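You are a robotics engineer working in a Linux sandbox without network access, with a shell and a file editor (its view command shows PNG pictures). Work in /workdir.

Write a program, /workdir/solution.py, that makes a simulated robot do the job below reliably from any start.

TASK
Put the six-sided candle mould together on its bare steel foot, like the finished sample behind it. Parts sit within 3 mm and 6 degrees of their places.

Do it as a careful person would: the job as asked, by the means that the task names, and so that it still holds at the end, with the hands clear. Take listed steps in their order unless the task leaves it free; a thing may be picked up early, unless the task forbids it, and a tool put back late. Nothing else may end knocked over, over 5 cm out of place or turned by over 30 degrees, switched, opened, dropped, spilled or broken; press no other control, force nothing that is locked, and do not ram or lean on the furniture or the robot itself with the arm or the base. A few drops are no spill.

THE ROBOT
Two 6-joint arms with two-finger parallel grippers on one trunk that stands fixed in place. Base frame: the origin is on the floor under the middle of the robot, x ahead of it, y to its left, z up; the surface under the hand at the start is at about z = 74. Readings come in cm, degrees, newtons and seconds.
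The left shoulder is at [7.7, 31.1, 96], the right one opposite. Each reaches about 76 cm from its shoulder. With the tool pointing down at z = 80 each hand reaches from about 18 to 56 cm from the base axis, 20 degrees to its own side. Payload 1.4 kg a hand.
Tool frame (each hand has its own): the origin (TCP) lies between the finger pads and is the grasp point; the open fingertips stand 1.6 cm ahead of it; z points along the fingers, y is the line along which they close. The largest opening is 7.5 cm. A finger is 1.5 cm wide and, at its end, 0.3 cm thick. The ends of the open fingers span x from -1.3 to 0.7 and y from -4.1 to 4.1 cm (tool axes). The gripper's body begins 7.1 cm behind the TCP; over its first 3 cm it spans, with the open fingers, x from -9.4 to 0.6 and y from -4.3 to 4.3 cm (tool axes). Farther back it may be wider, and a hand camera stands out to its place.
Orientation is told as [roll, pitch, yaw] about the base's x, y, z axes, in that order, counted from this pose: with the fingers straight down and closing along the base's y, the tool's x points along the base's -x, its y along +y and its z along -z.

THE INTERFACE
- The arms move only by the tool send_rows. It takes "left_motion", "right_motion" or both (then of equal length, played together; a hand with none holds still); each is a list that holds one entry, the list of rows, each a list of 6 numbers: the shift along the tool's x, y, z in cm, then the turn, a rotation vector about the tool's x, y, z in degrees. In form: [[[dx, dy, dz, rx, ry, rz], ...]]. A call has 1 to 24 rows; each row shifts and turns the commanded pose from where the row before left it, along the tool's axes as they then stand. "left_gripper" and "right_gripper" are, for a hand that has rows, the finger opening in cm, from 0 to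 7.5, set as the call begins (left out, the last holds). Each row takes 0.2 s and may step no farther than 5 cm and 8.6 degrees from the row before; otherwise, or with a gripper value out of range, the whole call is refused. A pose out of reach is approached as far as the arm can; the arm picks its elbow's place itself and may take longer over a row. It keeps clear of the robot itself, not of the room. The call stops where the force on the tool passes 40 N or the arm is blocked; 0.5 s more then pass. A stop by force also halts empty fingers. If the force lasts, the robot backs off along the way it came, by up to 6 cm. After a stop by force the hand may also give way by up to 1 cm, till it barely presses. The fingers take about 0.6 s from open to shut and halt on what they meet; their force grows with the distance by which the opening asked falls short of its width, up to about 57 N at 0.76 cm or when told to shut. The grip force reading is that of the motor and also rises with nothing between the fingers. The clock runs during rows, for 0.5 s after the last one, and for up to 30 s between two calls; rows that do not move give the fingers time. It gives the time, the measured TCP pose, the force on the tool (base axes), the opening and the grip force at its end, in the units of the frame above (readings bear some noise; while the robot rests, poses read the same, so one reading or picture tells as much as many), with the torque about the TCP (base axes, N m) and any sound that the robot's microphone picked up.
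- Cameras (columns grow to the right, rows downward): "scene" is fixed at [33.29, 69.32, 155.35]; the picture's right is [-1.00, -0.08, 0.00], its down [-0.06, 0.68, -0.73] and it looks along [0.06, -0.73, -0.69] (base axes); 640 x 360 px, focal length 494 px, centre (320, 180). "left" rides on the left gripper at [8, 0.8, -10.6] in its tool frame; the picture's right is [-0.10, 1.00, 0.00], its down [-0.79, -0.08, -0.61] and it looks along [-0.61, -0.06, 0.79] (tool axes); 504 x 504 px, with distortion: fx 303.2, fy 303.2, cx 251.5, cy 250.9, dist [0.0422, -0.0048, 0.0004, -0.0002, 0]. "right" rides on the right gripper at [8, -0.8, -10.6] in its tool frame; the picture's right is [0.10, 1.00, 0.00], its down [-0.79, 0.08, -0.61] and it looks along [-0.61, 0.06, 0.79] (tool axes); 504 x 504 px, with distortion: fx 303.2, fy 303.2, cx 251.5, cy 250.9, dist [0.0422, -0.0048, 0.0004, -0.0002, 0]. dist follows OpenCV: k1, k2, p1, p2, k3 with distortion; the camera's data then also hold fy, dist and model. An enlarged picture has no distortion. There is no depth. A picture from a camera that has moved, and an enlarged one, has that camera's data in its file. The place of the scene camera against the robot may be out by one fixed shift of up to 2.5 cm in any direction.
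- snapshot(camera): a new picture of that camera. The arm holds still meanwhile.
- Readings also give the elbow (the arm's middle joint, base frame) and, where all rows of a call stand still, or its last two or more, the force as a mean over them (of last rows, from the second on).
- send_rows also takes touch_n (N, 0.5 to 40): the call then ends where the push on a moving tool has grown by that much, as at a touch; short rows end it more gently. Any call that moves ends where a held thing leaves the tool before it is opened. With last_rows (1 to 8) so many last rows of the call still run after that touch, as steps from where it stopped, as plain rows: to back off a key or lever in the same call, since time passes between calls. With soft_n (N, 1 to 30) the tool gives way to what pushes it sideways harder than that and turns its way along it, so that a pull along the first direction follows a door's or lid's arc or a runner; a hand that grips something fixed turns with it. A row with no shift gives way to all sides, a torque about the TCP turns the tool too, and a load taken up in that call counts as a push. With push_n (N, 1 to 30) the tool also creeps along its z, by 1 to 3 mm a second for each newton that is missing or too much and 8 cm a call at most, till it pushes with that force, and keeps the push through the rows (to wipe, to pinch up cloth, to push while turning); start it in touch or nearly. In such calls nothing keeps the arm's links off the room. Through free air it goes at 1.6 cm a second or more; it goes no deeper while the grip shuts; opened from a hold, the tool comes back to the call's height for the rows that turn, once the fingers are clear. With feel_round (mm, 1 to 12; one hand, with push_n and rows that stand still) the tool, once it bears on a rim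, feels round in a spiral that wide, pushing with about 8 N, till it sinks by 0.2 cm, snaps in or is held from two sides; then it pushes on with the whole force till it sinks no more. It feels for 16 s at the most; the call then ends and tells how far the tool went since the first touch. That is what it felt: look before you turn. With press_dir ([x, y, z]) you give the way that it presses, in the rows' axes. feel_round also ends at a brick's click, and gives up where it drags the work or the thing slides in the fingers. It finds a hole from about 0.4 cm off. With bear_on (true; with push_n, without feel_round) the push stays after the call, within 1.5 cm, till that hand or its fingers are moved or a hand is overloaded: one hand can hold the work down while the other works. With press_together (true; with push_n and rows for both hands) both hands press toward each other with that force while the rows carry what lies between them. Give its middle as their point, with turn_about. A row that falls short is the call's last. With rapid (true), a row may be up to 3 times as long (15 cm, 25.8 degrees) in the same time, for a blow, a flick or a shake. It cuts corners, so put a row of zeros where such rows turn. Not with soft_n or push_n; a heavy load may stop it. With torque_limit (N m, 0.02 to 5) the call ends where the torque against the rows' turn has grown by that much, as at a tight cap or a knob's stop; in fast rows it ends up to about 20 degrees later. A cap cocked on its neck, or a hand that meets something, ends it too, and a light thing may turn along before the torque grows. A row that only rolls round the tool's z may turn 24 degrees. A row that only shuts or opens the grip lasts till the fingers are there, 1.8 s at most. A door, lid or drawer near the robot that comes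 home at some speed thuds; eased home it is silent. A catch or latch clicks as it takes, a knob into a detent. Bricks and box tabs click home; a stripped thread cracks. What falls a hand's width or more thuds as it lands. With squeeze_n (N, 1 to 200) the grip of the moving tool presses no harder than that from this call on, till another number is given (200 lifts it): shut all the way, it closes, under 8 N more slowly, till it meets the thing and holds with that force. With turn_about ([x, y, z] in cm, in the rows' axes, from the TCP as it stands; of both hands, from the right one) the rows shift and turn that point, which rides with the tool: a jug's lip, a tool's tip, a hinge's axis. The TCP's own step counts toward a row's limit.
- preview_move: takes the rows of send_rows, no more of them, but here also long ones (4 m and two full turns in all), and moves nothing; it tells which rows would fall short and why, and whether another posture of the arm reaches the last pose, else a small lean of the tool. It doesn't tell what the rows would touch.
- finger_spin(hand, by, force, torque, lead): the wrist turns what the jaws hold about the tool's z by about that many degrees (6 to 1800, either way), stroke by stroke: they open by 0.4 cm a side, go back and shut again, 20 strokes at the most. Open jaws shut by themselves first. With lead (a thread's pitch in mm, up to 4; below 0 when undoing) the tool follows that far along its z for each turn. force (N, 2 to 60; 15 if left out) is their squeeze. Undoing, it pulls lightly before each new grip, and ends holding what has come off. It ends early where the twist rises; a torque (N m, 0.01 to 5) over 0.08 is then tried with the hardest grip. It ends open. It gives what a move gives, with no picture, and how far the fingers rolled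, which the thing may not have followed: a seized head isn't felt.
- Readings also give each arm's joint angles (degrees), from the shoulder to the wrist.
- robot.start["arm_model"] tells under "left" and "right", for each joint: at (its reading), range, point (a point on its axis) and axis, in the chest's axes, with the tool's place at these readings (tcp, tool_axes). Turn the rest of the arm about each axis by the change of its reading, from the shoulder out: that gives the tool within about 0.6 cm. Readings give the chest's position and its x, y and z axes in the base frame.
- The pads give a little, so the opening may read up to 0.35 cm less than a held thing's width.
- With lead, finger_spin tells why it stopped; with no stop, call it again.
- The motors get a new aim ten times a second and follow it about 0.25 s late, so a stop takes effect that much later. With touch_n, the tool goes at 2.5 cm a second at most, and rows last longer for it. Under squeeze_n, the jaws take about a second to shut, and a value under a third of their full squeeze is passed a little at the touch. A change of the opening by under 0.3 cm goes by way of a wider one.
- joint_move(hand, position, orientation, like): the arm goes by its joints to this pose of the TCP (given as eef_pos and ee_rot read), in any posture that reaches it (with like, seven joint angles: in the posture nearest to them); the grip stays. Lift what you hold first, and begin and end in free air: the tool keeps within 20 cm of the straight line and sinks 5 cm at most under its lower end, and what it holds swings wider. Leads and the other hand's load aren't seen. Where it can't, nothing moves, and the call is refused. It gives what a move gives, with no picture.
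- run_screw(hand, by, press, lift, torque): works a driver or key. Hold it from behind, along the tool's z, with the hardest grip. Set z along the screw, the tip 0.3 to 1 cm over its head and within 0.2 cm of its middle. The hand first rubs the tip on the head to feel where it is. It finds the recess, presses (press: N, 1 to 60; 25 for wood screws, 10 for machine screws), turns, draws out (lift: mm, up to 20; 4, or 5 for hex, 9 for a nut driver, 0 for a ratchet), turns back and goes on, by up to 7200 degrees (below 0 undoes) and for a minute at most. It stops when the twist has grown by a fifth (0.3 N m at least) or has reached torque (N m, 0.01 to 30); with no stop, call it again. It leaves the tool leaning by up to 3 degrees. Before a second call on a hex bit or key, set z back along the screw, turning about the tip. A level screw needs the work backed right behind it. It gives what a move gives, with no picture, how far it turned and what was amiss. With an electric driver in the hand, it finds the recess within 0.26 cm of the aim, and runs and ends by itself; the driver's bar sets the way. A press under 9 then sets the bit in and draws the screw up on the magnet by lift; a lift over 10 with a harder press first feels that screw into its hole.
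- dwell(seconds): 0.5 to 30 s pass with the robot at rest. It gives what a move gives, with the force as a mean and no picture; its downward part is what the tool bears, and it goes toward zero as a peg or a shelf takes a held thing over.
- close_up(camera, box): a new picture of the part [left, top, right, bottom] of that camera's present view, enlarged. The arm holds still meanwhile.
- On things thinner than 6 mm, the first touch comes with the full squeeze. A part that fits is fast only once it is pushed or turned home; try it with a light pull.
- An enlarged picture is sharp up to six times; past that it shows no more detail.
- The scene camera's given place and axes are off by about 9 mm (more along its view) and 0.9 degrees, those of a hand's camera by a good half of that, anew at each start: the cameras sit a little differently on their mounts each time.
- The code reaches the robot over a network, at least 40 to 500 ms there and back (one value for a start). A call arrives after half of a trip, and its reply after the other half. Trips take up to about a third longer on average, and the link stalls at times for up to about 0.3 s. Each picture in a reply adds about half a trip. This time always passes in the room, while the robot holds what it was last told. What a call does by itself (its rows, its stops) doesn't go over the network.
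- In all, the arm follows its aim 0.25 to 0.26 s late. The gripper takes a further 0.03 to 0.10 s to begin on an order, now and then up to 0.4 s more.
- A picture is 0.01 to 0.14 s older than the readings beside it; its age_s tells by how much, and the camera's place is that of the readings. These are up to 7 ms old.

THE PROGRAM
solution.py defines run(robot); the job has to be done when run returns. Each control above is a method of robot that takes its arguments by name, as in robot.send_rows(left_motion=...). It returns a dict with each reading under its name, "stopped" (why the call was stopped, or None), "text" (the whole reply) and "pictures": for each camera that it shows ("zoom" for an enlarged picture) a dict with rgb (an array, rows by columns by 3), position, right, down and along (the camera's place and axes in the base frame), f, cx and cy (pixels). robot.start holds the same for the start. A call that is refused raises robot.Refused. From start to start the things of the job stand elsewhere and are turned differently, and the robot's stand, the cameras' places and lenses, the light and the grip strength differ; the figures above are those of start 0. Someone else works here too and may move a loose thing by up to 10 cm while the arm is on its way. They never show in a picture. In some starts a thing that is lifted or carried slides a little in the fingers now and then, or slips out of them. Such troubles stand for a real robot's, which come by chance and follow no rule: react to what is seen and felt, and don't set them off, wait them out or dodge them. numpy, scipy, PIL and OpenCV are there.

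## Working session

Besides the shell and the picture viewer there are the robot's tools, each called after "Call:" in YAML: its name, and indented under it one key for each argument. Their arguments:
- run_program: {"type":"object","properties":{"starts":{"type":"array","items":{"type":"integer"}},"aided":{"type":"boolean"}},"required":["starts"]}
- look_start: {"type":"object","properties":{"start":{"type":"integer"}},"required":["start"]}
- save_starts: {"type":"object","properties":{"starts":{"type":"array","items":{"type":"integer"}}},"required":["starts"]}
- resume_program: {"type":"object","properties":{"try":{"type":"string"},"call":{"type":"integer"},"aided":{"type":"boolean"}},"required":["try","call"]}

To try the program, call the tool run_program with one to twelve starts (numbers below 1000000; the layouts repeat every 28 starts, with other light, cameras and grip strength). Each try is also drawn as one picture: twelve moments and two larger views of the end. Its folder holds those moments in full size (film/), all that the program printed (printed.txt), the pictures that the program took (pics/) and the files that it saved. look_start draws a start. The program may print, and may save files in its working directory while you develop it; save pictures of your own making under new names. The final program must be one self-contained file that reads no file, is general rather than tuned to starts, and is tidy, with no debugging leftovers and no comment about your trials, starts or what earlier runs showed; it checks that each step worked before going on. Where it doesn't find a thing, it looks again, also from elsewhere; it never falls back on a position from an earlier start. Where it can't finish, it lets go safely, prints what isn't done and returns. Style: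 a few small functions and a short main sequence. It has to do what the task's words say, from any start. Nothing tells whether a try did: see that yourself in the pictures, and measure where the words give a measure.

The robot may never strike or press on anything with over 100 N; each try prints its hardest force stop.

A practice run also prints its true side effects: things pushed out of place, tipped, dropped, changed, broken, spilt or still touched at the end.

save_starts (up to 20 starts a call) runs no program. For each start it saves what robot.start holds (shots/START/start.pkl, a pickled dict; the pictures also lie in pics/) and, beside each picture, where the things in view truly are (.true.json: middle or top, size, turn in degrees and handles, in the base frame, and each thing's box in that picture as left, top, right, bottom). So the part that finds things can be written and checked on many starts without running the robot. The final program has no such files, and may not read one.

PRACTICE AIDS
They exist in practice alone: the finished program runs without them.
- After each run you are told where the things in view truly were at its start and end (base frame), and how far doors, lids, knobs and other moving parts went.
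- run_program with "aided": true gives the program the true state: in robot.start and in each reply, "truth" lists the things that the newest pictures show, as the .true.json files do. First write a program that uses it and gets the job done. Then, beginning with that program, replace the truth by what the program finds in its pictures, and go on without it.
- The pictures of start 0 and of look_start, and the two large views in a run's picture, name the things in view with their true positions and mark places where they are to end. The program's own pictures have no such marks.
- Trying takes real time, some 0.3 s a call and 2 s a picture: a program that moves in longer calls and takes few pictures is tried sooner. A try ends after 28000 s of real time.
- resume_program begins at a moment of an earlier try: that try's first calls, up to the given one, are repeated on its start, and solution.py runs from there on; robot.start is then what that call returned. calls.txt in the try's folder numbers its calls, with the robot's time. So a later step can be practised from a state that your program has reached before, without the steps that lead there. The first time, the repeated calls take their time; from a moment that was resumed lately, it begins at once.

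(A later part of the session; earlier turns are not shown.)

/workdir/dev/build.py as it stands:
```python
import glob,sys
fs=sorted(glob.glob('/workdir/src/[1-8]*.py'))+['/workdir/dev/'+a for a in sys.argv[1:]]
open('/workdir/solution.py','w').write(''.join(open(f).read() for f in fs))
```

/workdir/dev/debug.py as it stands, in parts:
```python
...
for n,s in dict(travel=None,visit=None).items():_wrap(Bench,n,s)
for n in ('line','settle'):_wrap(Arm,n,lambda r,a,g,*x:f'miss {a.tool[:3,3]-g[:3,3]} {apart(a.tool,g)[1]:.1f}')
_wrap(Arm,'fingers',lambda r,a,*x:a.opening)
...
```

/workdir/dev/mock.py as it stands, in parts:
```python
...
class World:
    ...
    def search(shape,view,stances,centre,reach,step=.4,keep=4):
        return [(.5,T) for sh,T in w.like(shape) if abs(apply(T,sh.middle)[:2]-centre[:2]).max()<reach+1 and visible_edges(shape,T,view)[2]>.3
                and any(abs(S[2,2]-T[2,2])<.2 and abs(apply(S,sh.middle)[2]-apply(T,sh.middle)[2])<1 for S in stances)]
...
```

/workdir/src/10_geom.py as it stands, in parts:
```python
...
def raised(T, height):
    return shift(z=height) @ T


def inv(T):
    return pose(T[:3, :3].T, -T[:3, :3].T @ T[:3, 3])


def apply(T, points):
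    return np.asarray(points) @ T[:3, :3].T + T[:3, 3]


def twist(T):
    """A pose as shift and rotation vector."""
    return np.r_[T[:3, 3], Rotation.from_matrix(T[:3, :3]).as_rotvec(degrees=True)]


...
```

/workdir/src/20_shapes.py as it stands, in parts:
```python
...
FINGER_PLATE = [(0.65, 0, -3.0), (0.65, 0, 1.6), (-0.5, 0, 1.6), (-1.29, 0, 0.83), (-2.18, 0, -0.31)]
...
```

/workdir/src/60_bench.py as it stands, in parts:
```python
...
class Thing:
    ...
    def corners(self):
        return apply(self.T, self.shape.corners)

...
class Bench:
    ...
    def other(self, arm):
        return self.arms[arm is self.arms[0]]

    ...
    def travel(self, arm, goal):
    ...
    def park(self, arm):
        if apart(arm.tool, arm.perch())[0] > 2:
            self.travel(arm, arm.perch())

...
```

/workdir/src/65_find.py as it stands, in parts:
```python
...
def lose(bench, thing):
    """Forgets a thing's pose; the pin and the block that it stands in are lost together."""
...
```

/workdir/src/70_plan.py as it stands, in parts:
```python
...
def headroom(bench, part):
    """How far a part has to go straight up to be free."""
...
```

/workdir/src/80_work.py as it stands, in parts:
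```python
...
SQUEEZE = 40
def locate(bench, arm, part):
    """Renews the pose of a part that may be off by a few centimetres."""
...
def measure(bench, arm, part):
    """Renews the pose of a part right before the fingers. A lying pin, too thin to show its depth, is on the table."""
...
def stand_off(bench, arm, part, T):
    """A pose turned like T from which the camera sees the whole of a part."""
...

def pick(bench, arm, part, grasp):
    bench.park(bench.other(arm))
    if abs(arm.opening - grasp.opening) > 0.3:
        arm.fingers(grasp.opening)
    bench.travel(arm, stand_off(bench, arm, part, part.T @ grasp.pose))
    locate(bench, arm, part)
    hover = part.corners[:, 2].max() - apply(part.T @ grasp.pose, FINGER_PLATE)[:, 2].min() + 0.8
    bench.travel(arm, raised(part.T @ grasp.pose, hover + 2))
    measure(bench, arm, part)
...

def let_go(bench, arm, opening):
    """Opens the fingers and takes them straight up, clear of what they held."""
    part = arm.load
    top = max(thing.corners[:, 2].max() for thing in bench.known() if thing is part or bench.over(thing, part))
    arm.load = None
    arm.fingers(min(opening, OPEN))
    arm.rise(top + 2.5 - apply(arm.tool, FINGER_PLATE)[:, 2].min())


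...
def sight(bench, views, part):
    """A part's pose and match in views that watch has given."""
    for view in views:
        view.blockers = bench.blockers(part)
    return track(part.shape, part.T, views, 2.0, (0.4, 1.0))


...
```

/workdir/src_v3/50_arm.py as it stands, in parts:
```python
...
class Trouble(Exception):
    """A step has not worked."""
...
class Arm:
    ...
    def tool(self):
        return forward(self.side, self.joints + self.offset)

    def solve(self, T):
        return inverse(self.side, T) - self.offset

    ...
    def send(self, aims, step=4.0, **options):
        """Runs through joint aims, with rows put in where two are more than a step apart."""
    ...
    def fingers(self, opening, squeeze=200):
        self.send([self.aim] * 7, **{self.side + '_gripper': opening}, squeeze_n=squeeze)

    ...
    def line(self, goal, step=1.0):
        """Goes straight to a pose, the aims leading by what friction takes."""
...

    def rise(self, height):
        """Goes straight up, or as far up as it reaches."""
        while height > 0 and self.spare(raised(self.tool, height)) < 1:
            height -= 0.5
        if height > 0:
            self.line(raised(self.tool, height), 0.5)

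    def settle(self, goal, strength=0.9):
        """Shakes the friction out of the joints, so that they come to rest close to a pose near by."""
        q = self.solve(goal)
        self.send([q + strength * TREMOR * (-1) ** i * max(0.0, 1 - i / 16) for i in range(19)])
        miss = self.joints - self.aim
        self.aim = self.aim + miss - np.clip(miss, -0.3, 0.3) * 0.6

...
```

```bash
cd /workdir; for s in 14 13; do echo "== $s"; grep -B21 "! pick Trouble('the fingers do not get down to the c" runs/027_start$s/trace.txt | grep -v '> settle\|> fingers\|> observe\|> confirm\|< confirm' | cut -c1-150 | sed 's/  */ /g; s/ [0-9.]*s$//'; grep "< next_move c" runs/027_start$s/trace.txt | cut -c1-150; done; grep -l "do not get down" runs/02[2-7]*/printed.txt
```

```text
== 14
 128 279.7 > travel left [39.29 -7.83 80.32]
 130 282.0 fit#149 collar m=0.91 d=[ 0.15 0.04 -0.04 0.42 0.34 0.14] at=[39.75 -8.05 74.35] tilt=0.4 vis=[0.94]
 130 282.0 > line left [39.42 -7.75 78.29]
 131 284.7 < line miss [-0.19 0.05 -0.23] 0.5
 132 289.2 < settle miss [ 0.06 -0.05 -0.15] 0.3
 133 289.2 fit#150 collar m=0.89 d=[-0.14 -0.1 0.04 -0.06 0.04 -0.15] at=[39.66 -8.19 74.39] tilt=0.5 vis=[0.93]
 134 294.3 < settle miss [-0.11 0.15 -0.24] 0.4
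 135 294.3 fit#151 collar m=0.89 d=[ 0.03 -0.04 -0. -0. -0.04 -0. ] at=[39.7 -8.22 74.39] tilt=0.4 vis=[0.92]
 136 299.3 < settle miss [-0.1 -0.05 -0.06] 0.3
 137 299.3 fit#152 collar m=0.89 d=[ 0.04 0.05 0. 0.01 -0.01 0.06] at=[39.72 -8.16 74.39] tilt=0.4 vis=[0.93]
 137 299.3 > line left [39.39 -7.86 76.26] 0.25
 138 303.0 < line miss [-0.09 0.09 0.15] 0.5
 139 303.0 fit#153 collar m=0.90 d=[ 0.07 0.01 -0.05 0.04 0.07 0.05] at=[39.79 -8.13 74.34] tilt=0.5 vis=[0.91]
 139 303.0 > line left [39.45 -7.83 76.21] 0.25
 140 305.2 < line miss [ 0.34 -0.43 0.48] 0.8
 141 305.2 fit#154 collar m=0.90 d=[ 0.03 0.03 0.02 -0.01 -0.05 0.03] at=[39.81 -8.1 74.36] tilt=0.4 vis=[0.91]
 141 305.2 > line left [39.71 -8.2 78.79] 0.50
 142 308.1 < line miss [ 0.09 -0.01 0.07] 0.4
 142 308.1 ! pick Trouble('the fingers do not get down to the collar')
 125  271.9  < next_move collar left cost 0.0 final True q=[-48.  60.  65.  41.  -2.  -6.] idx 38 pitch 15
 142  308.1  < next_move collar left cost 0.1 final True q=[-47.  54.  77.  28.  -2.  -6.] idx 39 pitch 22
 280  620.2  < next_move cap right cost 1.5 final True q=[ 23.  34. 119.  -4.  25.  41.] idx 34 pitch 36
== 13
 254 549.9 > travel left [45.33 -3.79 85.64]
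 255 554.9 > locate left cap
 256 554.9 fit#248 cap m=0.79 d=[-0.21 0.31 0.42 0.11 -0.42 0.11] at=[46.78 -6.33 74.23] tilt=0.2 vis=[0.66]
 256 554.9 fit#249 cap m=0.71 d=[ 0. 0. 0. 0.01 -0.01 -0.04] at=[46.78 -6.32 74.23] tilt=0.1 vis=[0.66]
 256 554.9 > travel left [46.48 -5.96 80.36]
 258 557.0 fit#250 cap m=0.75 d=[-0.12 -0.08 0.08 -0.17 0.04 -0.01] at=[46.68 -6.42 74.31] tilt=0.3 vis=[0.68]
 258 557.0 > line left [46.37 -6.05 78.44]
 259 559.2 < line miss [-0.11 0.12 0.17] 0.2
 260 563.6 < settle miss [ 0.03 -0.01 0.31] 0.1
 261 563.6 fit#251 cap m=0.75 d=[ 0.02 0.04 0.03 -0.05 -0.01 0.05] at=[46.69 -6.39 74.35] tilt=0.4 vis=[0.64]
 261 563.6 > line left [46.38 -6.01 76.22] 0.25
 262 567.4 < line miss [ 0.12 -0.04 0.34] 0.4
 263 567.4 fit#252 cap m=0.77 d=[ 0.05 0.04 -0.08 0.01 0.04 0.06] at=[46.73 -6.34 74.27] tilt=0.4 vis=[0.61]
 263 567.4 > line left [46.43 -5.96 76.14] 0.25
 264 569.3 < line miss [ 0.34 -0.14 0.49] 0.9
 265 569.3 fit#253 cap m=0.76 d=[ 0.05 0.05 0.03 0.01 -0.03 0.18] at=[46.77 -6.28 74.3 ] tilt=0.4 vis=[0.6]
 265 569.3 > line left [46.67 -6.14 78.92] 0.50
 266 571.9 < line miss [-0.04 0.04 -0.27] 0.3
 266 571.9 ! pick Trouble('the fingers do not get down to the cap')
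 167  371.6  < next_move collar left cost 0.1 final True q=[-16.  36. 110.  17.  -3. -19.] idx 3 pitch 15
 253  543.7  < next_move cap left cost 0.1 final True q=[-41.  63.  59.  33.   5.   7.] idx 39 pitch 22
 266  571.9  < next_move cap left cost 0.4 final True q=[-41.  55.  75.  18.   6.   6.] idx 40 pitch 29
runs/025_start10/printed.txt
runs/025_start2/printed.txt
runs/025_start7/printed.txt
runs/026_start2/printed.txt
runs/027_start13/printed.txt
runs/027_start14/printed.txt
```

```bash
cd /workdir; python - <<'E'
import glob,re,numpy as np
first=[];second=[]
for f in sorted(glob.glob('runs/02[2-7]*/trace.txt')):
    L=open(f).read().split('\n');cur=None
    for i,l in enumerate(L):
        if '> pick' in l: cur=[l.split('pick')[1].split()[-1]]
        if cur and '> line' in l and l.rstrip().endswith('0.25'):
            m=re.search(r'miss \[(.*)\]',L[i+1])
            if m: cur.append(np.array(m.group(1).split(),float))
        if cur and ('< pick' in l or '! pick' in l):
            if len(cur)>1: first.append((cur[0],cur[1]))
            if len(cur)>2: second.append((f[5:-10],cur[0],cur[1],cur[2]))
            cur=None
for n in('half','collar','cap','pin'):
    a=np.array([v for k,v in first if k==n]);print(n,len(a),'z pct',np.percentile(a[:,2],[0,10,50,90,97,100]).round(2),'xy max',np.abs(a[:,:2]).max().round(2))
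print(len(second))
for s in second: print(s[0],s[1],s[2],s[3])
E
```

```text
half 142 z pct [-0.38 -0.18 -0.02  0.14  0.27  0.41] xy max 0.35
collar 55 z pct [-0.21 -0.14  0.    0.14  0.24  0.35] xy max 0.32
cap 48 z pct [-0.2  -0.14  0.02  0.15  0.27  0.34] xy max 0.29
pin 79 z pct [-0.27 -0.09  0.07  0.4   1.14  1.63] xy max 0.38
112
022_start0 collar [-0.05  0.05  0.19] [ 0.12 -0.22  0.36]
022_start0 pin [-0.   -0.04  0.2 ] [-0.08  0.01  0.33]
022_start0 cap [-0.09 -0.06  0.09] [-0.12 -0.01  0.01]
022_start17 half [0.12 0.02 0.1 ] [-0.4   0.07 -0.1 ]
022_start17 pin [ 0.07 -0.1   0.2 ] [-0.07 -0.08  0.12]
022_start17 cap [-0.07 -0.    0.1 ] [-0.08  0.04  0.08]
022_start19 pin [-0.06 -0.04  0.12] [-0.09 -0.07 -0.09]
022_start19 cap [ 0.02 -0.15  0.15] [-0.1  -0.13 -0.04]
022_start20 pin [-0.02 -0.05  0.18] [-0.14 -0.06 -0.22]
022_start21 pin [-0.13  0.06 -0.09] [-0.17  0.01 -0.14]
022_start21 cap [-0.02 -0.01  0.14] [-0.14  0.03  0.1 ]
022_start23 collar [0.01 0.02 0.08] [ 0.06 -0.   -0.02]
022_start23 pin [-0.02  0.03  0.12] [-0.02 -0.04  0.05]
022_start23 cap [-0.02  0.    0.09] [0.03 0.05 0.01]
022_start25 half [-0.09  0.01  0.09] [0.03 0.   0.1 ]
022_start25 collar [ 0.03 -0.07  0.2 ] [ 0.   -0.14  0.05]
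022_start26 pin [-0.07 -0.05  0.07] [0.05 0.04 0.11]
022_start26 cap [0.05 0.05 0.29] [0.06 0.11 0.18]
022_start27 pin [0.06 0.05 0.23] [-0.02  0.08  0.07]
022_start4 pin [-0.12 -0.02  0.13] [-0.13  0.   -0.04]
022_start5 half [0.03 0.01 0.06] [-0.02  0.11 -0.18]
023_start10 half [ 0.01 -0.09  0.07] [ 0.01 -0.08  0.17]
023_start10 half [ 0.01 -0.02  0.17] [ 0.07 -0.03  0.16]
023_start10 half [-0.03 -0.02  0.08] [-0.01  0.   -0.06]
023_start10 half [-0.07  0.05  0.07] [-0.07  0.02  0.05]
023_start10 half [-0.05  0.02  0.11] [ 0.14 -0.1   0.15]
023_start10 half [ 0.1  -0.04  0.18] [ 0.04 -0.01  0.25]
023_start10 half [-0.02  0.03  0.1 ] [0.09 0.03 0.32]
023_start10 half [0.03 0.   0.19] [-0.03 -0.02  0.12]
023_start12 half [-0.03  0.07  0.04] [0.07 0.06 0.07]
023_start12 half [ 0.03 -0.04  0.13] [0.11 0.14 0.2 ]
023_start12 half [0.14 0.01 0.12] [0.01 0.14 0.13]
023_start18 half [-0.03  0.02  0.12] [ 0.3  -0.15  0.28]
023_start18 cap [0.15 0.06 0.15] [ 0.15 -0.14  0.19]
023_start8 half [0.09 0.02 0.05] [0.01 0.05 0.05]
023_start8 collar [0.09 0.02 0.05] [0.12 0.09 0.16]
023_start9 half [0.03 0.03 0.1 ] [-0.01  0.04  0.13]
023_start9 collar [0.01 0.08 0.12] [ 0.1  -0.07  0.21]
024_start29 half [-0.11 -0.07  0.08] [-0.15 -0.09  0.01]
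024_start29 half [-0.07 -0.02  0.3 ] [-0.14  0.05 -0.04]
024_start29 cap [-0.07 -0.05  0.11] [-0.04  0.03  0.04]
024_start30 collar [-0.03 -0.04  0.08] [ 0.08 -0.01  0.19]
024_start30 pin [-0.   -0.05  0.13] [0.11 0.06 0.26]
024_start31 collar [-0.05 -0.03  0.05] [-0.03 -0.03  0.13]
024_start31 cap [-0.04 -0.05  0.08] [-0.08  0.02 -0.05]
024_start38 half [-0.01 -0.07  0.18] [-0.12 -0.1   0.22]
024_start38 collar [ 0.07 -0.01  0.21] [ 0.   -0.09  0.24]
024_start38 cap [-0.07  0.06  0.04] [0.18 0.19 0.1 ]
024_start39 pin [ 0.07 -0.04  0.01] [0.01 0.12 0.  ]
024_start39 cap [0.08 0.01 0.16] [0.16 0.02 0.19]
024_start41 half [-0.08  0.03  0.03] [ 0.01 -0.02  0.15]
024_start41 collar [0.07 0.   0.12] [0.18 0.06 0.26]
024_start41 pin [0.06 0.02 0.3 ] [0.08 0.08 0.33]
024_start42 half [-0.01  0.01  0.1 ] [ 0.03 -0.01  0.1 ]
024_start42 pin [0.01 0.01 0.37] [0.07 0.05 0.37]
024_start43 half [-0.04  0.06  0.06] [0.03 0.04 0.1 ]
024_start43 pin [-0.01  0.07  0.18] [0.01 0.12 0.08]
025_start1 half [-0.08  0.08  0.03] [0.2  0.01 0.17]
025_start1 half [ 0.02 -0.02  0.12] [0.1  0.06 0.25]
025_start1 half [0.06 0.06 0.15] [-0.03 -0.13 -0.06]
025_start10 pin [-0.03  0.01  0.77] [-0.07 -0.04  0.62]
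025_start10 pin [-0.23 -0.    0.86] [-0.16  0.05  1.09]
025_start10 pin [ 0.11 -0.1   1.55] [ 0.13 -0.05  1.64]
025_start10 pin [ 0.11 -0.04  1.63] [-0.04 -0.08  1.66]
025_start2 pin [-0.17 -0.05  0.4 ] [-0.22 -0.03  0.47]
025_start2 pin [-0.09  0.02  1.21] [-0.13 -0.04  1.05]
025_start2 pin [-0.1  -0.02  0.21] [ 0.11 -0.1   0.16]
025_start2 pin [-0.11 -0.03  0.35] [-0.02 -0.03  0.44]
025_start2 pin [-0.01  0.    0.99] [ 0.06 -0.01  1.13]
025_start3 half [0.16 0.35 0.4 ] [-0.12  0.02  0.08]
025_start3 collar [0.05 0.09 0.35] [-0.1   0.03  0.13]
025_start5 half [0.08 0.01 0.13] [0.   0.08 0.16]
025_start5 half [-0.12  0.29  0.21] [0.17 0.12 0.25]
025_start6 half [ 0.06 -0.02  0.1 ] [-0.09 -0.02  0.02]
025_start6 collar [-0.08  0.02  0.11] [ 0.13 -0.05  0.18]
025_start7 half [0.28 0.34 0.25] [-0.08  0.06  0.15]
025_start7 half [-0.07 -0.03  0.1 ] [ 0.04 -0.    0.17]
025_start7 half [ 0.05 -0.06  0.29] [0.32 0.4  0.61]
025_start7 pin [-0.07 -0.01  0.05] [-0.14  0.04  0.02]
025_start8 half [-0.06 -0.06  0.23] [-0.13 -0.07  0.24]
025_start8 collar [0.05 0.01 0.06] [0.15 0.01 0.16]
025_start8 pin [-0.02  0.05  0.13] [ 0.04  0.12 -0.08]
025_start9 half [-0.04  0.12  0.15] [-0.02  0.09  0.04]
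026_start10 half [ 0.01 -0.09  0.14] [-0.01 -0.14 -0.02]
026_start10 pin [ 0.15 -0.34  0.27] [ 0.16 -0.21  0.26]
026_start10 cap [-0.03 -0.03  0.09] [-0.04 -0.08  0.09]
026_start14 pin [-0.06 -0.06  0.19] [ 0.17 -0.07  0.24]
026_start18 pin [0.03 0.1  0.12] [-0.06  0.13  0.11]
026_start18 pin [-0.25  0.05  0.26] [-0.25 -0.03  0.29]
026_start18 cap [-0.03  0.07  0.07] [ 0.01 -0.02  0.1 ]
026_start2 collar [0.08 0.06 0.28] [0.18 0.12 0.26]
026_start2 pin [ 0.38 -0.22  0.18] [ 0.11 -0.15  0.73]
026_start2 pin [0.01 0.13 0.45] [0.14 0.13 0.45]
026_start2 pin [-0.12 -0.13  0.41] [-0.05 -0.07  0.41]
027_start12 half [ 0.06 -0.02  0.08] [-0.04  0.07  0.06]
027_start12 half [0.04 0.03 0.14] [ 0.16 -0.21  0.2 ]
027_start12 half [-0.04 -0.07  0.41] [-0.11 -0.21  0.44]
027_start12 pin [0.04 0.   0.06] [-0.06 -0.04 -0.06]
027_start12 cap [-0.1  -0.04  0.1 ] [-0.09 -0.05 -0.07]
027_start13 half [-0.   -0.01  0.27] [ 0.31 -0.1   0.5 ]
027_start13 cap [ 0.12 -0.04  0.34] [ 0.34 -0.14  0.49]
027_start13 cap [0.01 0.02 0.15] [ 0.34 -0.11  0.34]
027_start14 half [ 0.07 -0.    0.05] [-0.08  0.01  0.07]
027_start14 collar [-0.09  0.09  0.15] [ 0.34 -0.43  0.48]
027_start14 collar [ 0.06 -0.04  0.11] [0.13 0.07 0.14]
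027_start14 pin [-0.04 -0.14  0.2 ] [-0.16 -0.19  0.18]
027_start14 cap [-0.05  0.    0.06] [-0.06 -0.06  0.04]
027_start22 pin [-0.06  0.05  0.33] [-0.14 -0.01  0.38]
027_start22 pin [-0.35  0.    0.26] [0.01 0.02 0.26]
027_start26 pin [-0.03  0.01  0.14] [-0.04  0.07  0.14]
027_start26 pin [ 0.21 -0.05  0.15] [ 0.19 -0.04  0.16]
027_start26 cap [0.13 0.05 0.24] [ 0.04 -0.02  0.16]
```

```bash
cd /workdir; python - <<'E'
p='src/80_work.py'
s=open(p).read()
old=s[s.index('def pick('):s.index('def let_go(')]
new='''def hover_over(bench, arm, part, grasp):
    """Brings the open fingers right over their places on a part, by sight. Gives their height over the grasp."""
    bench.travel(arm, stand_off(bench, arm, part, part.T @ grasp.pose))
    locate(bench, arm, part)
    hover = part.corners[:, 2].max() - apply(part.T @ grasp.pose, FINGER_PLATE)[:, 2].min() + 0.8
    bench.travel(arm, raised(part.T @ grasp.pose, hover + 2))
    measure(bench, arm, part)
    arm.line(raised(part.T @ grasp.pose, hover))
    for attempt in range(4):
        arm.settle(raised(part.T @ grasp.pose, hover))
        measure(bench, arm, part)
        miss = twist(inv(raised(part.T @ grasp.pose, hover)) @ arm.tool)
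        if np.abs(miss[:2]).max() < 0.13 + 0.03 * attempt and np.abs(miss[3:]).max() < 1:
            break
    return hover


def straddle(bench, arm, part, grasp):
    """Lowers the open fingers round a part. False if they are held up."""
    arm.line(part.T @ grasp.pose, 0.25)
    measure(bench, arm, part)
    goal = part.T @ grasp.pose
    if 0.12 < arm.tool[2, 3] - goal[2, 3] < 0.7:
        arm.nudge(goal)
    return arm.tool[2, 3] - goal[2, 3] < 0.45


def pick(bench, arm, part, grasp):
    bench.park(bench.other(arm))
    if abs(arm.opening - grasp.opening) > 0.3:
        arm.fingers(grasp.opening)
    hover = hover_over(bench, arm, part, grasp)
    if not straddle(bench, arm, part, grasp):
        arm.rise(hover)
        raise Trouble(f'the fingers do not get down to the {part.name}')
    lift = headroom(bench, part)
    arm.load, arm.grip = part, inv(arm.tool) @ part.T
    arm.fingers(0, SQUEEZE)
    if not grasp.width - 0.5 < arm.opening < grasp.width + 0.4:
        let_go(bench, arm, grasp.opening)
        lose(bench, part)
        raise Trouble(f'the grip on the {part.name} is not as it should be')
    arm.rise(lift)


'''
s=s.replace(old,new)
open(p,'w').write(s)
p='src/50_arm.py'
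s=open(p).read()
s=s.replace('''    def rise(self, height):''','''    def nudge(self, goal):
        """Makes up a small shortfall: the aims move on by what the joints lack."""
        self.send([self.aim + self.solve(goal) - self.joints] * 3)

    def rise(self, height):''')
open(p,'w').write(s)
p='dev/debug.py'
s=open(p).read()
s=s.replace("for n in ('line','settle'):","for n in ('line','settle','nudge'):")
open(p,'w').write(s)
E
cd dev; python mock.py 0 5 | cut -c1-120; cd ..; python dev/build.py debug.py
```

```text
The mould is together.
0 bad ['pin'] calls 224 {'fixed': 7.0, 'table': -0.5, 'spare': 5.8, 'arms': 27.9} vis 0.2 23s
The mould is together.
5 bad ['pin'] calls 204 {'fixed': 99, 'table': 0.0, 'spare': 4.5, 'arms': 23.6} vis 0.32 13s
```

Call:
run_program:
  starts: [56,60,61,64,65,72,73,75,76,77,78,79]
  aided: false

```text
start 56: the program ran to its end; ended at 501 s after 261 calls; force stops 0; side effects: none; picture: runs/028_start56/film.png
truly, at the start (base frame, cm): brass wick pin middle [60.6, -5.2, 80.7], turned -117.0 degrees; clear mould half middle [44.6, 14.8, 78.2], turned -85.0 degrees; clear mould half middle [51.6, 16.7, 78.2], turned 137.0 degrees; red collar middle [42.7, -8.9, 74.7], turned 35.0 degrees; black centring cap middle [58.2, -21.0, 74.8], turned -71.0 degrees; green stem holder middle [39.0, -46.0, 75.6], turned -90.0 degrees; short amber wall middle [30.7, 63.0, 77.0], turned -90.0 degrees; short amber wall middle [34.9, 63.0, 77.0], turned -90.0 degrees; glass dome middle [52.0, -40.0, 83.1], turned -90.0 degrees; long amber wall middle [39.1, 63.0, 77.0], turned -90.0 degrees; wall rest middle [37.0, 63.0, 74.9], turned -90.0 degrees; long amber wall middle [43.3, 63.0, 77.0], turned -90.0 degrees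; walnut base middle [50.0, -60.0, 75.3], turned -90.0 degrees; short stem middle [51.0, -73.5, 77.1], turned -90.0 degrees
truly, at the end (base frame, cm): brass wick pin middle [50.0, 4.0, 80.6], turned -118.0 degrees; clear mould half middle [51.3, 4.0, 80.0], turned -91.0 degrees; clear mould half middle [48.7, 4.0, 80.0], turned 89.0 degrees; red collar middle [50.0, 4.0, 80.5], turned 29.0 degrees; black centring cap middle [50.0, 4.1, 84.2], turned 29.0 degrees; glass dome middle [52.0, -40.0, 83.1], turned -90.0 degrees; green stem holder middle [39.0, -46.0, 75.6], turned -90.0 degrees; mould foot middle [50.0, 4.0, 75.4], turned -90.0 degrees; short amber wall middle [30.7, 63.0, 77.0], turned -90.0 degrees
The mould is together.
calls 261 fits 223 real 894 cpu 88

start 60: the program ran to its end; ended at 587 s after 250 calls; force stops 0; side effects: none; picture: runs/028_start60/film.png
truly, at the start (base frame, cm): brass wick pin middle [47.6, -12.0, 80.7], turned -82.0 degrees; clear mould half middle [26.1, -5.9, 78.2], turned 159.0 degrees; clear mould half middle [35.1, -15.7, 78.2], turned -176.0 degrees; red collar middle [25.2, 17.6, 74.7], turned 93.0 degrees; black centring cap middle [47.1, -23.0, 74.8], turned -34.0 degrees; mould foot middle [40.0, -1.0, 75.4], turned -90.0 degrees; pin block middle [47.7, -12.0, 75.3], turned -82.0 degrees; glass dome middle [42.0, -45.0, 83.1], turned -90.0 degrees; green stem holder middle [29.0, -51.0, 75.6], turned -90.0 degrees; finished sample middle [57.5, 1.0, 81.9], turned -90.0 degrees
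truly, at the end (base frame, cm): brass wick pin middle [40.0, -1.0, 80.6], turned -70.0 degrees; clear mould half middle [38.7, -1.0, 80.0], turned 90.0 degrees; clear mould half middle [41.3, -1.0, 80.0], turned -90.0 degrees; red collar middle [40.0, -1.0, 80.5], turned 30.0 degrees; black centring cap middle [40.0, -1.0, 84.2], turned 31.0 degrees; glass dome middle [42.0, -45.0, 83.1], turned -90.0 degrees; green stem holder middle [29.0, -51.0, 75.6], turned -90.0 degrees; pin block middle [47.8, -12.0, 75.3], turned -82.0 degrees; short amber wall middle [24.9, 58.0, 77.0], turned -90.0 degrees; long amber wall middle [29.1, 58.0, 77.0], turned -90.0 degrees; short amber wall middle [20.7, 58.0, 77.0], turned -90.0 degrees; long amber wall middle [33.3, 58.0, 77.0], turned -90.0 degrees; wall rest middle [27.0, 58.0, 74.9], turned -90.0 degrees; mould foot middle [40.0, -1.0, 75.4], turned -90.0 degrees
The mould is together.
calls 250 fits 224 real 933 cpu 89

start 61: the program ran to its end; ended at 500 s after 253 calls; force stops 0; side effects: none; picture: runs/028_start61/film.png
truly, at the start (base frame, cm): brass wick pin middle [38.4, -22.4, 80.7], turned -69.0 degrees; clear mould half middle [39.2, 6.3, 78.2], turned -160.0 degrees; clear mould half middle [48.6, 12.0, 78.2], turned 82.0 degrees; red collar middle [25.1, 5.0, 74.7], turned 18.0 degrees; black centring cap middle [29.0, -19.5, 74.8], turned -163.0 degrees; pin block middle [38.6, -22.4, 75.3], turned -69.0 degrees; mould foot middle [40.0, -6.0, 75.4], turned -90.0 degrees; long amber wall middle [29.1, 53.0, 77.0], turned -90.0 degrees; short amber wall middle [24.9, 53.0, 77.0], turned -90.0 degrees; long amber wall middle [33.3, 53.0, 77.0], turned -90.0 degrees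; short amber wall middle [20.7, 53.0, 77.0], turned -90.0 degrees; wall rest middle [27.0, 53.0, 74.9], turned -90.0 degrees; finished sample middle [57.5, -4.0, 81.9], turned -90.0 degrees; glass dome middle [42.0, -50.0, 83.1], turned -90.0 degrees; green stem holder middle [29.0, -56.0, 75.6], turned -90.0 degrees
truly, at the end (base frame, cm): brass wick pin middle [40.0, -6.0, 80.6], turned -48.0 degrees; clear mould half middle [41.3, -6.0, 80.0], turned -90.0 degrees; clear mould half middle [38.7, -6.0, 80.0], turned 90.0 degrees; red collar middle [40.0, -6.0, 80.5], turned -30.0 degrees; black centring cap middle [40.0, -6.1, 84.2], turned 150.0 degrees; pin block middle [38.7, -22.4, 75.3], turned -69.0 degrees; glass dome middle [42.0, -50.0, 83.1], turned -90.0 degrees; long amber wall middle [29.1, 53.0, 77.0], turned -90.0 degrees; short amber wall middle [24.9, 53.0, 77.0], turned -90.0 degrees; long amber wall middle [33.3, 53.0, 77.0], turned -90.0 degrees; short amber wall middle [20.7, 53.0, 77.0], turned -90.0 degrees; mould foot middle [40.0, -6.0, 75.4], turned -90.0 degrees; wall rest middle [27.0, 53.0, 74.9], turned -90.0 degrees; green stem holder middle [29.0, -56.0, 75.6], turned -90.0 degrees
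The mould is together.
calls 253 fits 266 real 885 cpu 99

start 64: the program ran to its end; ended at 568 s after 279 calls; force stops 0; side effects: none; picture: runs/028_start64/film.png
truly, at the start (base frame, cm): brass wick pin middle [49.5, -9.8, 80.7], turned -102.0 degrees; clear mould half middle [37.8, 13.4, 78.2], turned -104.0 degrees; clear mould half middle [57.5, -6.6, 78.2], turned 178.0 degrees; red collar middle [45.7, 16.1, 74.7], turned 131.0 degrees; black centring cap middle [35.5, 2.4, 74.8], turned 3.0 degrees; green stem holder middle [39.0, -46.0, 75.6], turned -90.0 degrees; glass dome middle [52.0, -40.0, 83.1], turned -90.0 degrees; mould foot middle [50.0, 4.0, 75.4], turned -90.0 degrees; walnut base middle [50.0, -60.0, 75.3], turned -90.0 degrees; pin block middle [49.7, -9.9, 75.3], turned -102.0 degrees; finished sample middle [67.5, 6.0, 81.9], turned -90.0 degrees; short stem middle [51.0, -73.5, 77.1], turned -90.0 degrees
truly, at the end (base frame, cm): brass wick pin middle [50.0, 4.0, 80.6], turned -93.0 degrees; clear mould half middle [51.3, 4.0, 80.0], turned -89.0 degrees; clear mould half middle [48.7, 4.0, 80.0], turned 91.0 degrees; red collar middle [50.1, 4.0, 80.5], turned 151.0 degrees; black centring cap middle [50.0, 4.0, 84.2], turned 31.0 degrees; glass dome middle [52.0, -40.0, 83.1], turned -90.0 degrees; pin block middle [49.5, -9.6, 75.3], turned -102.0 degrees; mould foot middle [50.0, 4.0, 75.4], turned -90.0 degrees
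the collar is no longer where it was
The mould is together.
calls 279 fits 232 real 934 cpu 91

start 65: the program ran to its end; ended at 600 s after 261 calls; force stops 0; side effects: none; picture: runs/028_start65/film.png
truly, at the start (base frame, cm): brass wick pin middle [59.4, -9.1, 80.7], turned -87.0 degrees; clear mould half middle [46.2, 9.6, 78.2], turned 83.0 degrees; clear mould half middle [37.2, 11.0, 78.2], turned 157.0 degrees; red collar middle [47.2, -17.4, 74.7], turned -91.0 degrees; black centring cap middle [33.9, 2.5, 74.8], turned 1.0 degrees; mould foot middle [45.0, -1.0, 75.4], turned -90.0 degrees; finished sample middle [62.5, 1.0, 81.9], turned -90.0 degrees; pin block middle [59.6, -9.1, 75.3], turned -87.0 degrees; glass dome middle [47.0, -45.0, 83.1], turned -90.0 degrees
truly, at the end (base frame, cm): brass wick pin middle [45.0, -1.0, 80.6], turned -77.0 degrees; clear mould half middle [43.7, -1.0, 80.0], turned 90.0 degrees; clear mould half middle [46.3, -1.0, 80.0], turned -90.0 degrees; red collar middle [45.0, -1.0, 80.5], turned -90.0 degrees; black centring cap middle [45.1, -1.1, 84.2], turned 30.0 degrees; glass dome middle [47.0, -45.0, 83.1], turned -90.0 degrees; short amber wall middle [25.7, 58.0, 77.0], turned -90.0 degrees; short amber wall middle [29.9, 58.0, 77.0], turned -90.0 degrees; long amber wall middle [34.1, 58.0, 77.0], turned -90.0 degrees; long amber wall middle [38.3, 58.0, 77.0], turned -90.0 degrees; wall rest middle [32.0, 58.0, 74.9], turned -90.0 degrees; mould foot middle [45.0, -1.0, 75.4], turned -90.0 degrees
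The mould is together.
calls 261 fits 231 real 948 cpu 91

start 72: the program ran to its end; ended at 568 s after 247 calls; force stops 0; side effects: none; picture: runs/028_start72/film.png
truly, at the start (base frame, cm): brass wick pin middle [51.7, -15.6, 80.7], turned -82.0 degrees; clear mould half middle [43.7, 10.9, 78.2], turned -50.0 degrees; clear mould half middle [43.5, -18.4, 78.2], turned 16.0 degrees; red collar middle [33.0, -15.6, 74.7], turned -105.0 degrees; black centring cap middle [50.5, -29.8, 74.8], turned -107.0 degrees; pin block middle [51.9, -15.6, 75.3], turned -82.0 degrees; mould foot middle [45.0, -6.0, 75.4], turned -90.0 degrees; glass dome middle [47.0, -50.0, 83.1], turned -90.0 degrees; finished sample middle [62.5, -4.0, 81.9], turned -90.0 degrees; green stem holder middle [34.0, -56.0, 75.6], turned -90.0 degrees
truly, at the end (base frame, cm): brass wick pin middle [45.0, -6.0, 80.6], turned -72.0 degrees; clear mould half middle [46.3, -6.0, 80.0], turned -91.0 degrees; clear mould half middle [43.7, -6.0, 80.0], turned 89.0 degrees; red collar middle [45.0, -6.0, 80.5], turned -90.0 degrees; black centring cap middle [45.0, -6.0, 84.2], turned -90.0 degrees; short amber wall middle [25.7, 53.0, 77.0], turned -90.0 degrees; short amber wall middle [29.9, 53.0, 77.0], turned -90.0 degrees; long amber wall middle [34.1, 53.0, 77.0], turned -90.0 degrees; glass dome middle [47.0, -50.0, 83.1], turned -90.0 degrees; long amber wall middle [38.3, 53.0, 77.0], turned -90.0 degrees; wall rest middle [32.0, 53.0, 74.9], turned -90.0 degrees; pin block middle [51.8, -15.7, 75.3], turned -82.0 degrees; mould foot middle [45.0, -6.0, 75.4], turned -90.0 degrees; green stem holder middle [34.0, -56.0, 75.6], turned -90.0 degrees
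The mould is together.
calls 247 fits 216 real 921 cpu 84

start 73: the program ran to its end; ended at 552 s after 260 calls; force stops 0; side effects: none; picture: runs/028_start73/film.png
truly, at the start (base frame, cm): brass wick pin middle [55.3, -6.3, 80.7], turned -75.0 degrees; clear mould half middle [56.8, 25.0, 78.2], turned 58.0 degrees; clear mould half middle [46.1, 19.5, 78.2], turned 11.0 degrees; red collar middle [35.7, 12.2, 74.7], turned -177.0 degrees; black centring cap middle [48.0, -11.3, 74.8], turned -94.0 degrees; green stem holder middle [39.0, -41.0, 75.6], turned -90.0 degrees; glass dome middle [52.0, -35.0, 83.1], turned -90.0 degrees; short amber wall middle [30.7, 68.0, 77.0], turned -90.0 degrees; walnut base middle [50.0, -55.0, 75.3], turned -90.0 degrees; short amber wall middle [34.9, 68.0, 77.0], turned -90.0 degrees; long amber wall middle [39.1, 68.0, 77.0], turned -90.0 degrees; wall rest middle [37.0, 68.0, 74.9], turned -90.0 degrees; long amber wall middle [43.3, 68.0, 77.0], turned -90.0 degrees; short stem middle [51.0, -68.5, 77.1], turned -90.0 degrees; leaflet middle [68.4, -58.0, 88.8], turned -90.0 degrees; stem rest middle [51.0, -74.5, 75.2], turned -90.0 degrees
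truly, at the end (base frame, cm): brass wick pin middle [50.0, 9.0, 80.6], turned -55.0 degrees; clear mould half middle [48.7, 9.0, 80.0], turned 90.0 degrees; clear mould half middle [51.3, 9.0, 80.0], turned -90.0 degrees; red collar middle [50.0, 9.0, 80.5], turned -150.0 degrees; black centring cap middle [50.0, 9.1, 84.2], turned -90.0 degrees; glass dome middle [52.0, -35.0, 83.1], turned -90.0 degrees; green stem holder middle [39.0, -41.0, 75.6], turned -90.0 degrees; mould foot middle [50.0, 9.0, 75.4], turned -90.0 degrees
The mould is together.
calls 260 fits 249 real 919 cpu 98

start 75: the program ran to its end; ended at 494 s after 241 calls; force stops 0; side effects: none; picture: runs/028_start75/film.png
truly, at the start (base frame, cm): brass wick pin middle [46.2, -2.5, 80.7], turned -86.0 degrees; clear mould half middle [47.3, 28.6, 78.2], turned 13.0 degrees; clear mould half middle [55.0, 22.9, 78.2], turned -15.0 degrees; red collar middle [31.9, 10.2, 74.7], turned 178.0 degrees; black centring cap middle [38.8, -12.5, 74.8], turned -106.0 degrees; green stem holder middle [34.0, -41.0, 75.6], turned -90.0 degrees; glass dome middle [47.0, -35.0, 83.1], turned -90.0 degrees; short amber wall middle [25.7, 68.0, 77.0], turned -90.0 degrees; walnut base middle [45.0, -55.0, 75.3], turned -90.0 degrees; short amber wall middle [29.9, 68.0, 77.0], turned -90.0 degrees; long amber wall middle [34.1, 68.0, 77.0], turned -90.0 degrees; wall rest middle [32.0, 68.0, 74.9], turned -90.0 degrees; long amber wall middle [38.3, 68.0, 77.0], turned -90.0 degrees; short stem middle [46.0, -68.5, 77.1], turned -90.0 degrees; leaflet middle [63.4, -58.0, 88.8], turned -90.0 degrees; stem rest middle [46.0, -74.5, 75.2], turned -90.0 degrees
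truly, at the end (base frame, cm): brass wick pin middle [45.0, 9.0, 80.6], turned -71.0 degrees; clear mould half middle [43.7, 9.0, 80.0], turned 90.0 degrees; clear mould half middle [46.3, 9.0, 80.0], turned -90.0 degrees; red collar middle [45.0, 9.0, 80.5], turned -150.0 degrees; black centring cap middle [45.0, 9.0, 84.2], turned -90.0 degrees; glass dome middle [47.0, -35.0, 83.1], turned -90.0 degrees; green stem holder middle [34.0, -41.0, 75.6], turned -90.0 degrees; mould foot middle [45.0, 9.0, 75.4], turned -90.0 degrees; pin block middle [46.3, -2.5, 75.3], turned -86.0 degrees; walnut base middle [45.0, -55.0, 75.3], turned -90.0 degrees
The mould is together.
calls 241 fits 225 real 874 cpu 93

start 76: the program ran to its end; ended at 545 s after 248 calls; force stops 0; side effects: none; picture: runs/028_start76/film.png
truly, at the start (base frame, cm): brass wick pin middle [58.8, -15.5, 80.7], turned -93.0 degrees; clear mould half middle [49.3, 13.1, 78.2], turned -145.0 degrees; clear mould half middle [41.1, 10.0, 78.2], turned 58.0 degrees; red collar middle [35.7, -22.0, 74.7], turned 53.0 degrees; black centring cap middle [48.8, -18.4, 74.8], turned -129.0 degrees; short amber wall middle [30.7, 58.0, 77.0], turned -90.0 degrees; short amber wall middle [34.9, 58.0, 77.0], turned -90.0 degrees; long amber wall middle [39.1, 58.0, 77.0], turned -90.0 degrees; wall rest middle [37.0, 58.0, 74.9], turned -90.0 degrees; long amber wall middle [43.3, 58.0, 77.0], turned -90.0 degrees; glass dome middle [52.0, -45.0, 83.1], turned -90.0 degrees; pin block middle [59.0, -15.5, 75.3], turned -93.0 degrees; mould foot middle [50.0, -1.0, 75.4], turned -90.0 degrees; green stem holder middle [39.0, -51.0, 75.6], turned -90.0 degrees
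truly, at the end (base frame, cm): brass wick pin middle [50.0, -1.0, 80.6], turned -76.0 degrees; clear mould half middle [51.3, -1.0, 80.0], turned -90.0 degrees; clear mould half middle [48.7, -1.0, 80.0], turned 90.0 degrees; red collar middle [50.1, -1.0, 80.5], turned 90.0 degrees; black centring cap middle [50.0, -1.0, 84.2], turned -90.0 degrees; glass dome middle [52.0, -45.0, 83.1], turned -90.0 degrees; green stem holder middle [39.0, -51.0, 75.6], turned -90.0 degrees; short amber wall middle [30.7, 58.0, 77.0], turned -90.0 degrees; short amber wall middle [34.9, 58.0, 77.0], turned -90.0 degrees; long amber wall middle [39.1, 58.0, 77.0], turned -90.0 degrees; wall rest middle [37.0, 58.0, 74.9], turned -90.0 degrees; long amber wall middle [43.3, 58.0, 77.0], turned -90.0 degrees; pin block middle [58.9, -15.6, 75.3], turned -93.0 degrees
the collar is no longer where it was
The mould is together.
calls 248 fits 218 real 889 cpu 86

start 77: the program ran to its end; ended at 494 s after 256 calls; force stops 0; side effects: none; picture: runs/028_start77/film.png
truly, at the start (base frame, cm): brass wick pin middle [36.5, -9.6, 80.7], turned -79.0 degrees; clear mould half middle [28.3, 2.6, 78.2], turned 81.0 degrees; clear mould half middle [33.7, 22.5, 78.2], turned -180.0 degrees; red collar middle [25.4, 26.8, 74.7], turned -72.0 degrees; black centring cap middle [45.6, -3.3, 74.8], turned -166.0 degrees; glass dome middle [42.0, -35.0, 83.1], turned -90.0 degrees; green stem holder middle [29.0, -41.0, 75.6], turned -90.0 degrees; mould foot middle [40.0, 9.0, 75.4], turned -90.0 degrees; walnut base middle [40.0, -55.0, 75.3], turned -90.0 degrees; leaflet middle [58.4, -58.0, 88.8], turned -90.0 degrees; finished sample middle [57.5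, 11.0, 81.9], turned -90.0 degrees; short stem middle [41.0, -68.5, 77.1], turned -90.0 degrees; pin block middle [36.7, -9.7, 75.3], turned -79.0 degrees; stem rest middle [41.0, -74.5, 75.2], turned -90.0 degrees
truly, at the end (base frame, cm): brass wick pin middle [40.0, 9.0, 80.6], turned -58.0 degrees; clear mould half middle [38.7, 9.0, 80.0], turned 90.0 degrees; clear mould half middle [41.3, 9.0, 80.0], turned -90.0 degrees; red collar middle [40.1, 9.0, 80.5], turned -30.0 degrees; black centring cap middle [40.1, 9.0, 84.2], turned 150.0 degrees; glass dome middle [42.0, -35.0, 83.1], turned -90.0 degrees; green stem holder middle [29.0, -41.0, 75.6], turned -90.0 degrees; mould foot middle [40.0, 9.0, 75.4], turned -90.0 degrees; pin block middle [36.7, -9.7, 75.3], turned -79.0 degrees; finished sample middle [57.5, 11.0, 81.9], turned -90.0 degrees
The mould is together.
calls 256 fits 222 real 872 cpu 89

start 78: the program ran to its end; ended at 579 s after 286 calls; force stops 0; side effects: none; picture: runs/028_start78/film.png
truly, at the start (base frame, cm): brass wick pin middle [50.8, -10.6, 80.7], turned -117.0 degrees; clear mould half middle [48.2, 21.3, 78.2], turned -22.0 degrees; clear mould half middle [35.5, 17.0, 78.2], turned 22.0 degrees; red collar middle [37.8, 7.0, 74.7], turned 44.0 degrees; black centring cap middle [41.1, -8.3, 74.8], turned 49.0 degrees; pin block middle [50.9, -10.8, 75.3], turned -117.0 degrees; mould foot middle [50.0, 4.0, 75.4], turned -90.0 degrees; glass dome middle [52.0, -40.0, 83.1], turned -90.0 degrees
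truly, at the end (base frame, cm): brass wick pin middle [50.0, 4.0, 80.6], turned -121.0 degrees; clear mould half middle [51.3, 4.0, 80.0], turned -90.0 degrees; clear mould half middle [48.7, 4.0, 80.0], turned 90.0 degrees; red collar middle [50.1, 4.0, 80.5], turned 30.0 degrees; black centring cap middle [50.0, 4.0, 84.2], turned 30.0 degrees; glass dome middle [52.0, -40.0, 83.1], turned -90.0 degrees; pin block middle [50.7, -10.7, 75.3], turned -117.0 degrees; short amber wall middle [30.7, 63.0, 77.0], turned -90.0 degrees; short amber wall middle [34.9, 63.0, 77.0], turned -90.0 degrees
the cap is no longer where it was
The mould is together.
calls 286 fits 266 real 973 cpu 107

start 79: the program ran to its end; ended at 529 s after 250 calls; force stops 0; side effects: none; picture: runs/028_start79/film.png
truly, at the start (base frame, cm): brass wick pin middle [53.4, -2.7, 80.7], turned -75.0 degrees; clear mould half middle [39.0, 28.8, 78.2], turned -165.0 degrees; clear mould half middle [32.9, 19.1, 78.2], turned -178.0 degrees; red collar middle [32.6, -9.7, 74.7], turned 173.0 degrees; black centring cap middle [45.5, -11.0, 74.8], turned 66.0 degrees; mould foot middle [45.0, 9.0, 75.4], turned -90.0 degrees; finished sample middle [62.5, 11.0, 81.9], turned -90.0 degrees; glass dome middle [47.0, -35.0, 83.1], turned -90.0 degrees; pin block middle [53.6, -2.7, 75.3], turned -75.0 degrees; green stem holder middle [34.0, -41.0, 75.6], turned -90.0 degrees
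truly, at the end (base frame, cm): brass wick pin middle [45.0, 9.0, 80.6], turned -65.0 degrees; clear mould half middle [43.8, 9.0, 80.0], turned 90.0 degrees; clear mould half middle [46.4, 9.0, 80.0], turned -90.0 degrees; red collar middle [45.1, 8.9, 80.5], turned -150.0 degrees; black centring cap middle [45.1, 9.0, 84.2], turned 150.0 degrees; glass dome middle [47.0, -35.0, 83.1], turned -90.0 degrees; green stem holder middle [34.0, -41.0, 75.6], turned -90.0 degrees; mould foot middle [45.0, 9.0, 75.4], turned -90.0 degrees
The mould is together.
calls 250 fits 235 real 881 cpu 90
```

```bash
cd /workdir; python dev/build.py; python -c "import ast;ast.parse(open('solution.py').read());print('ok')"; wc solution.py; grep -n "open(\|debug\|truth\|trace\|pickle\|imwrite" solution.py | head -20; ls runs | tail -5
```

```text
ok
 1458  8954 67647 solution.py
028_start75
028_start76
028_start77
028_start78
028_start79
```

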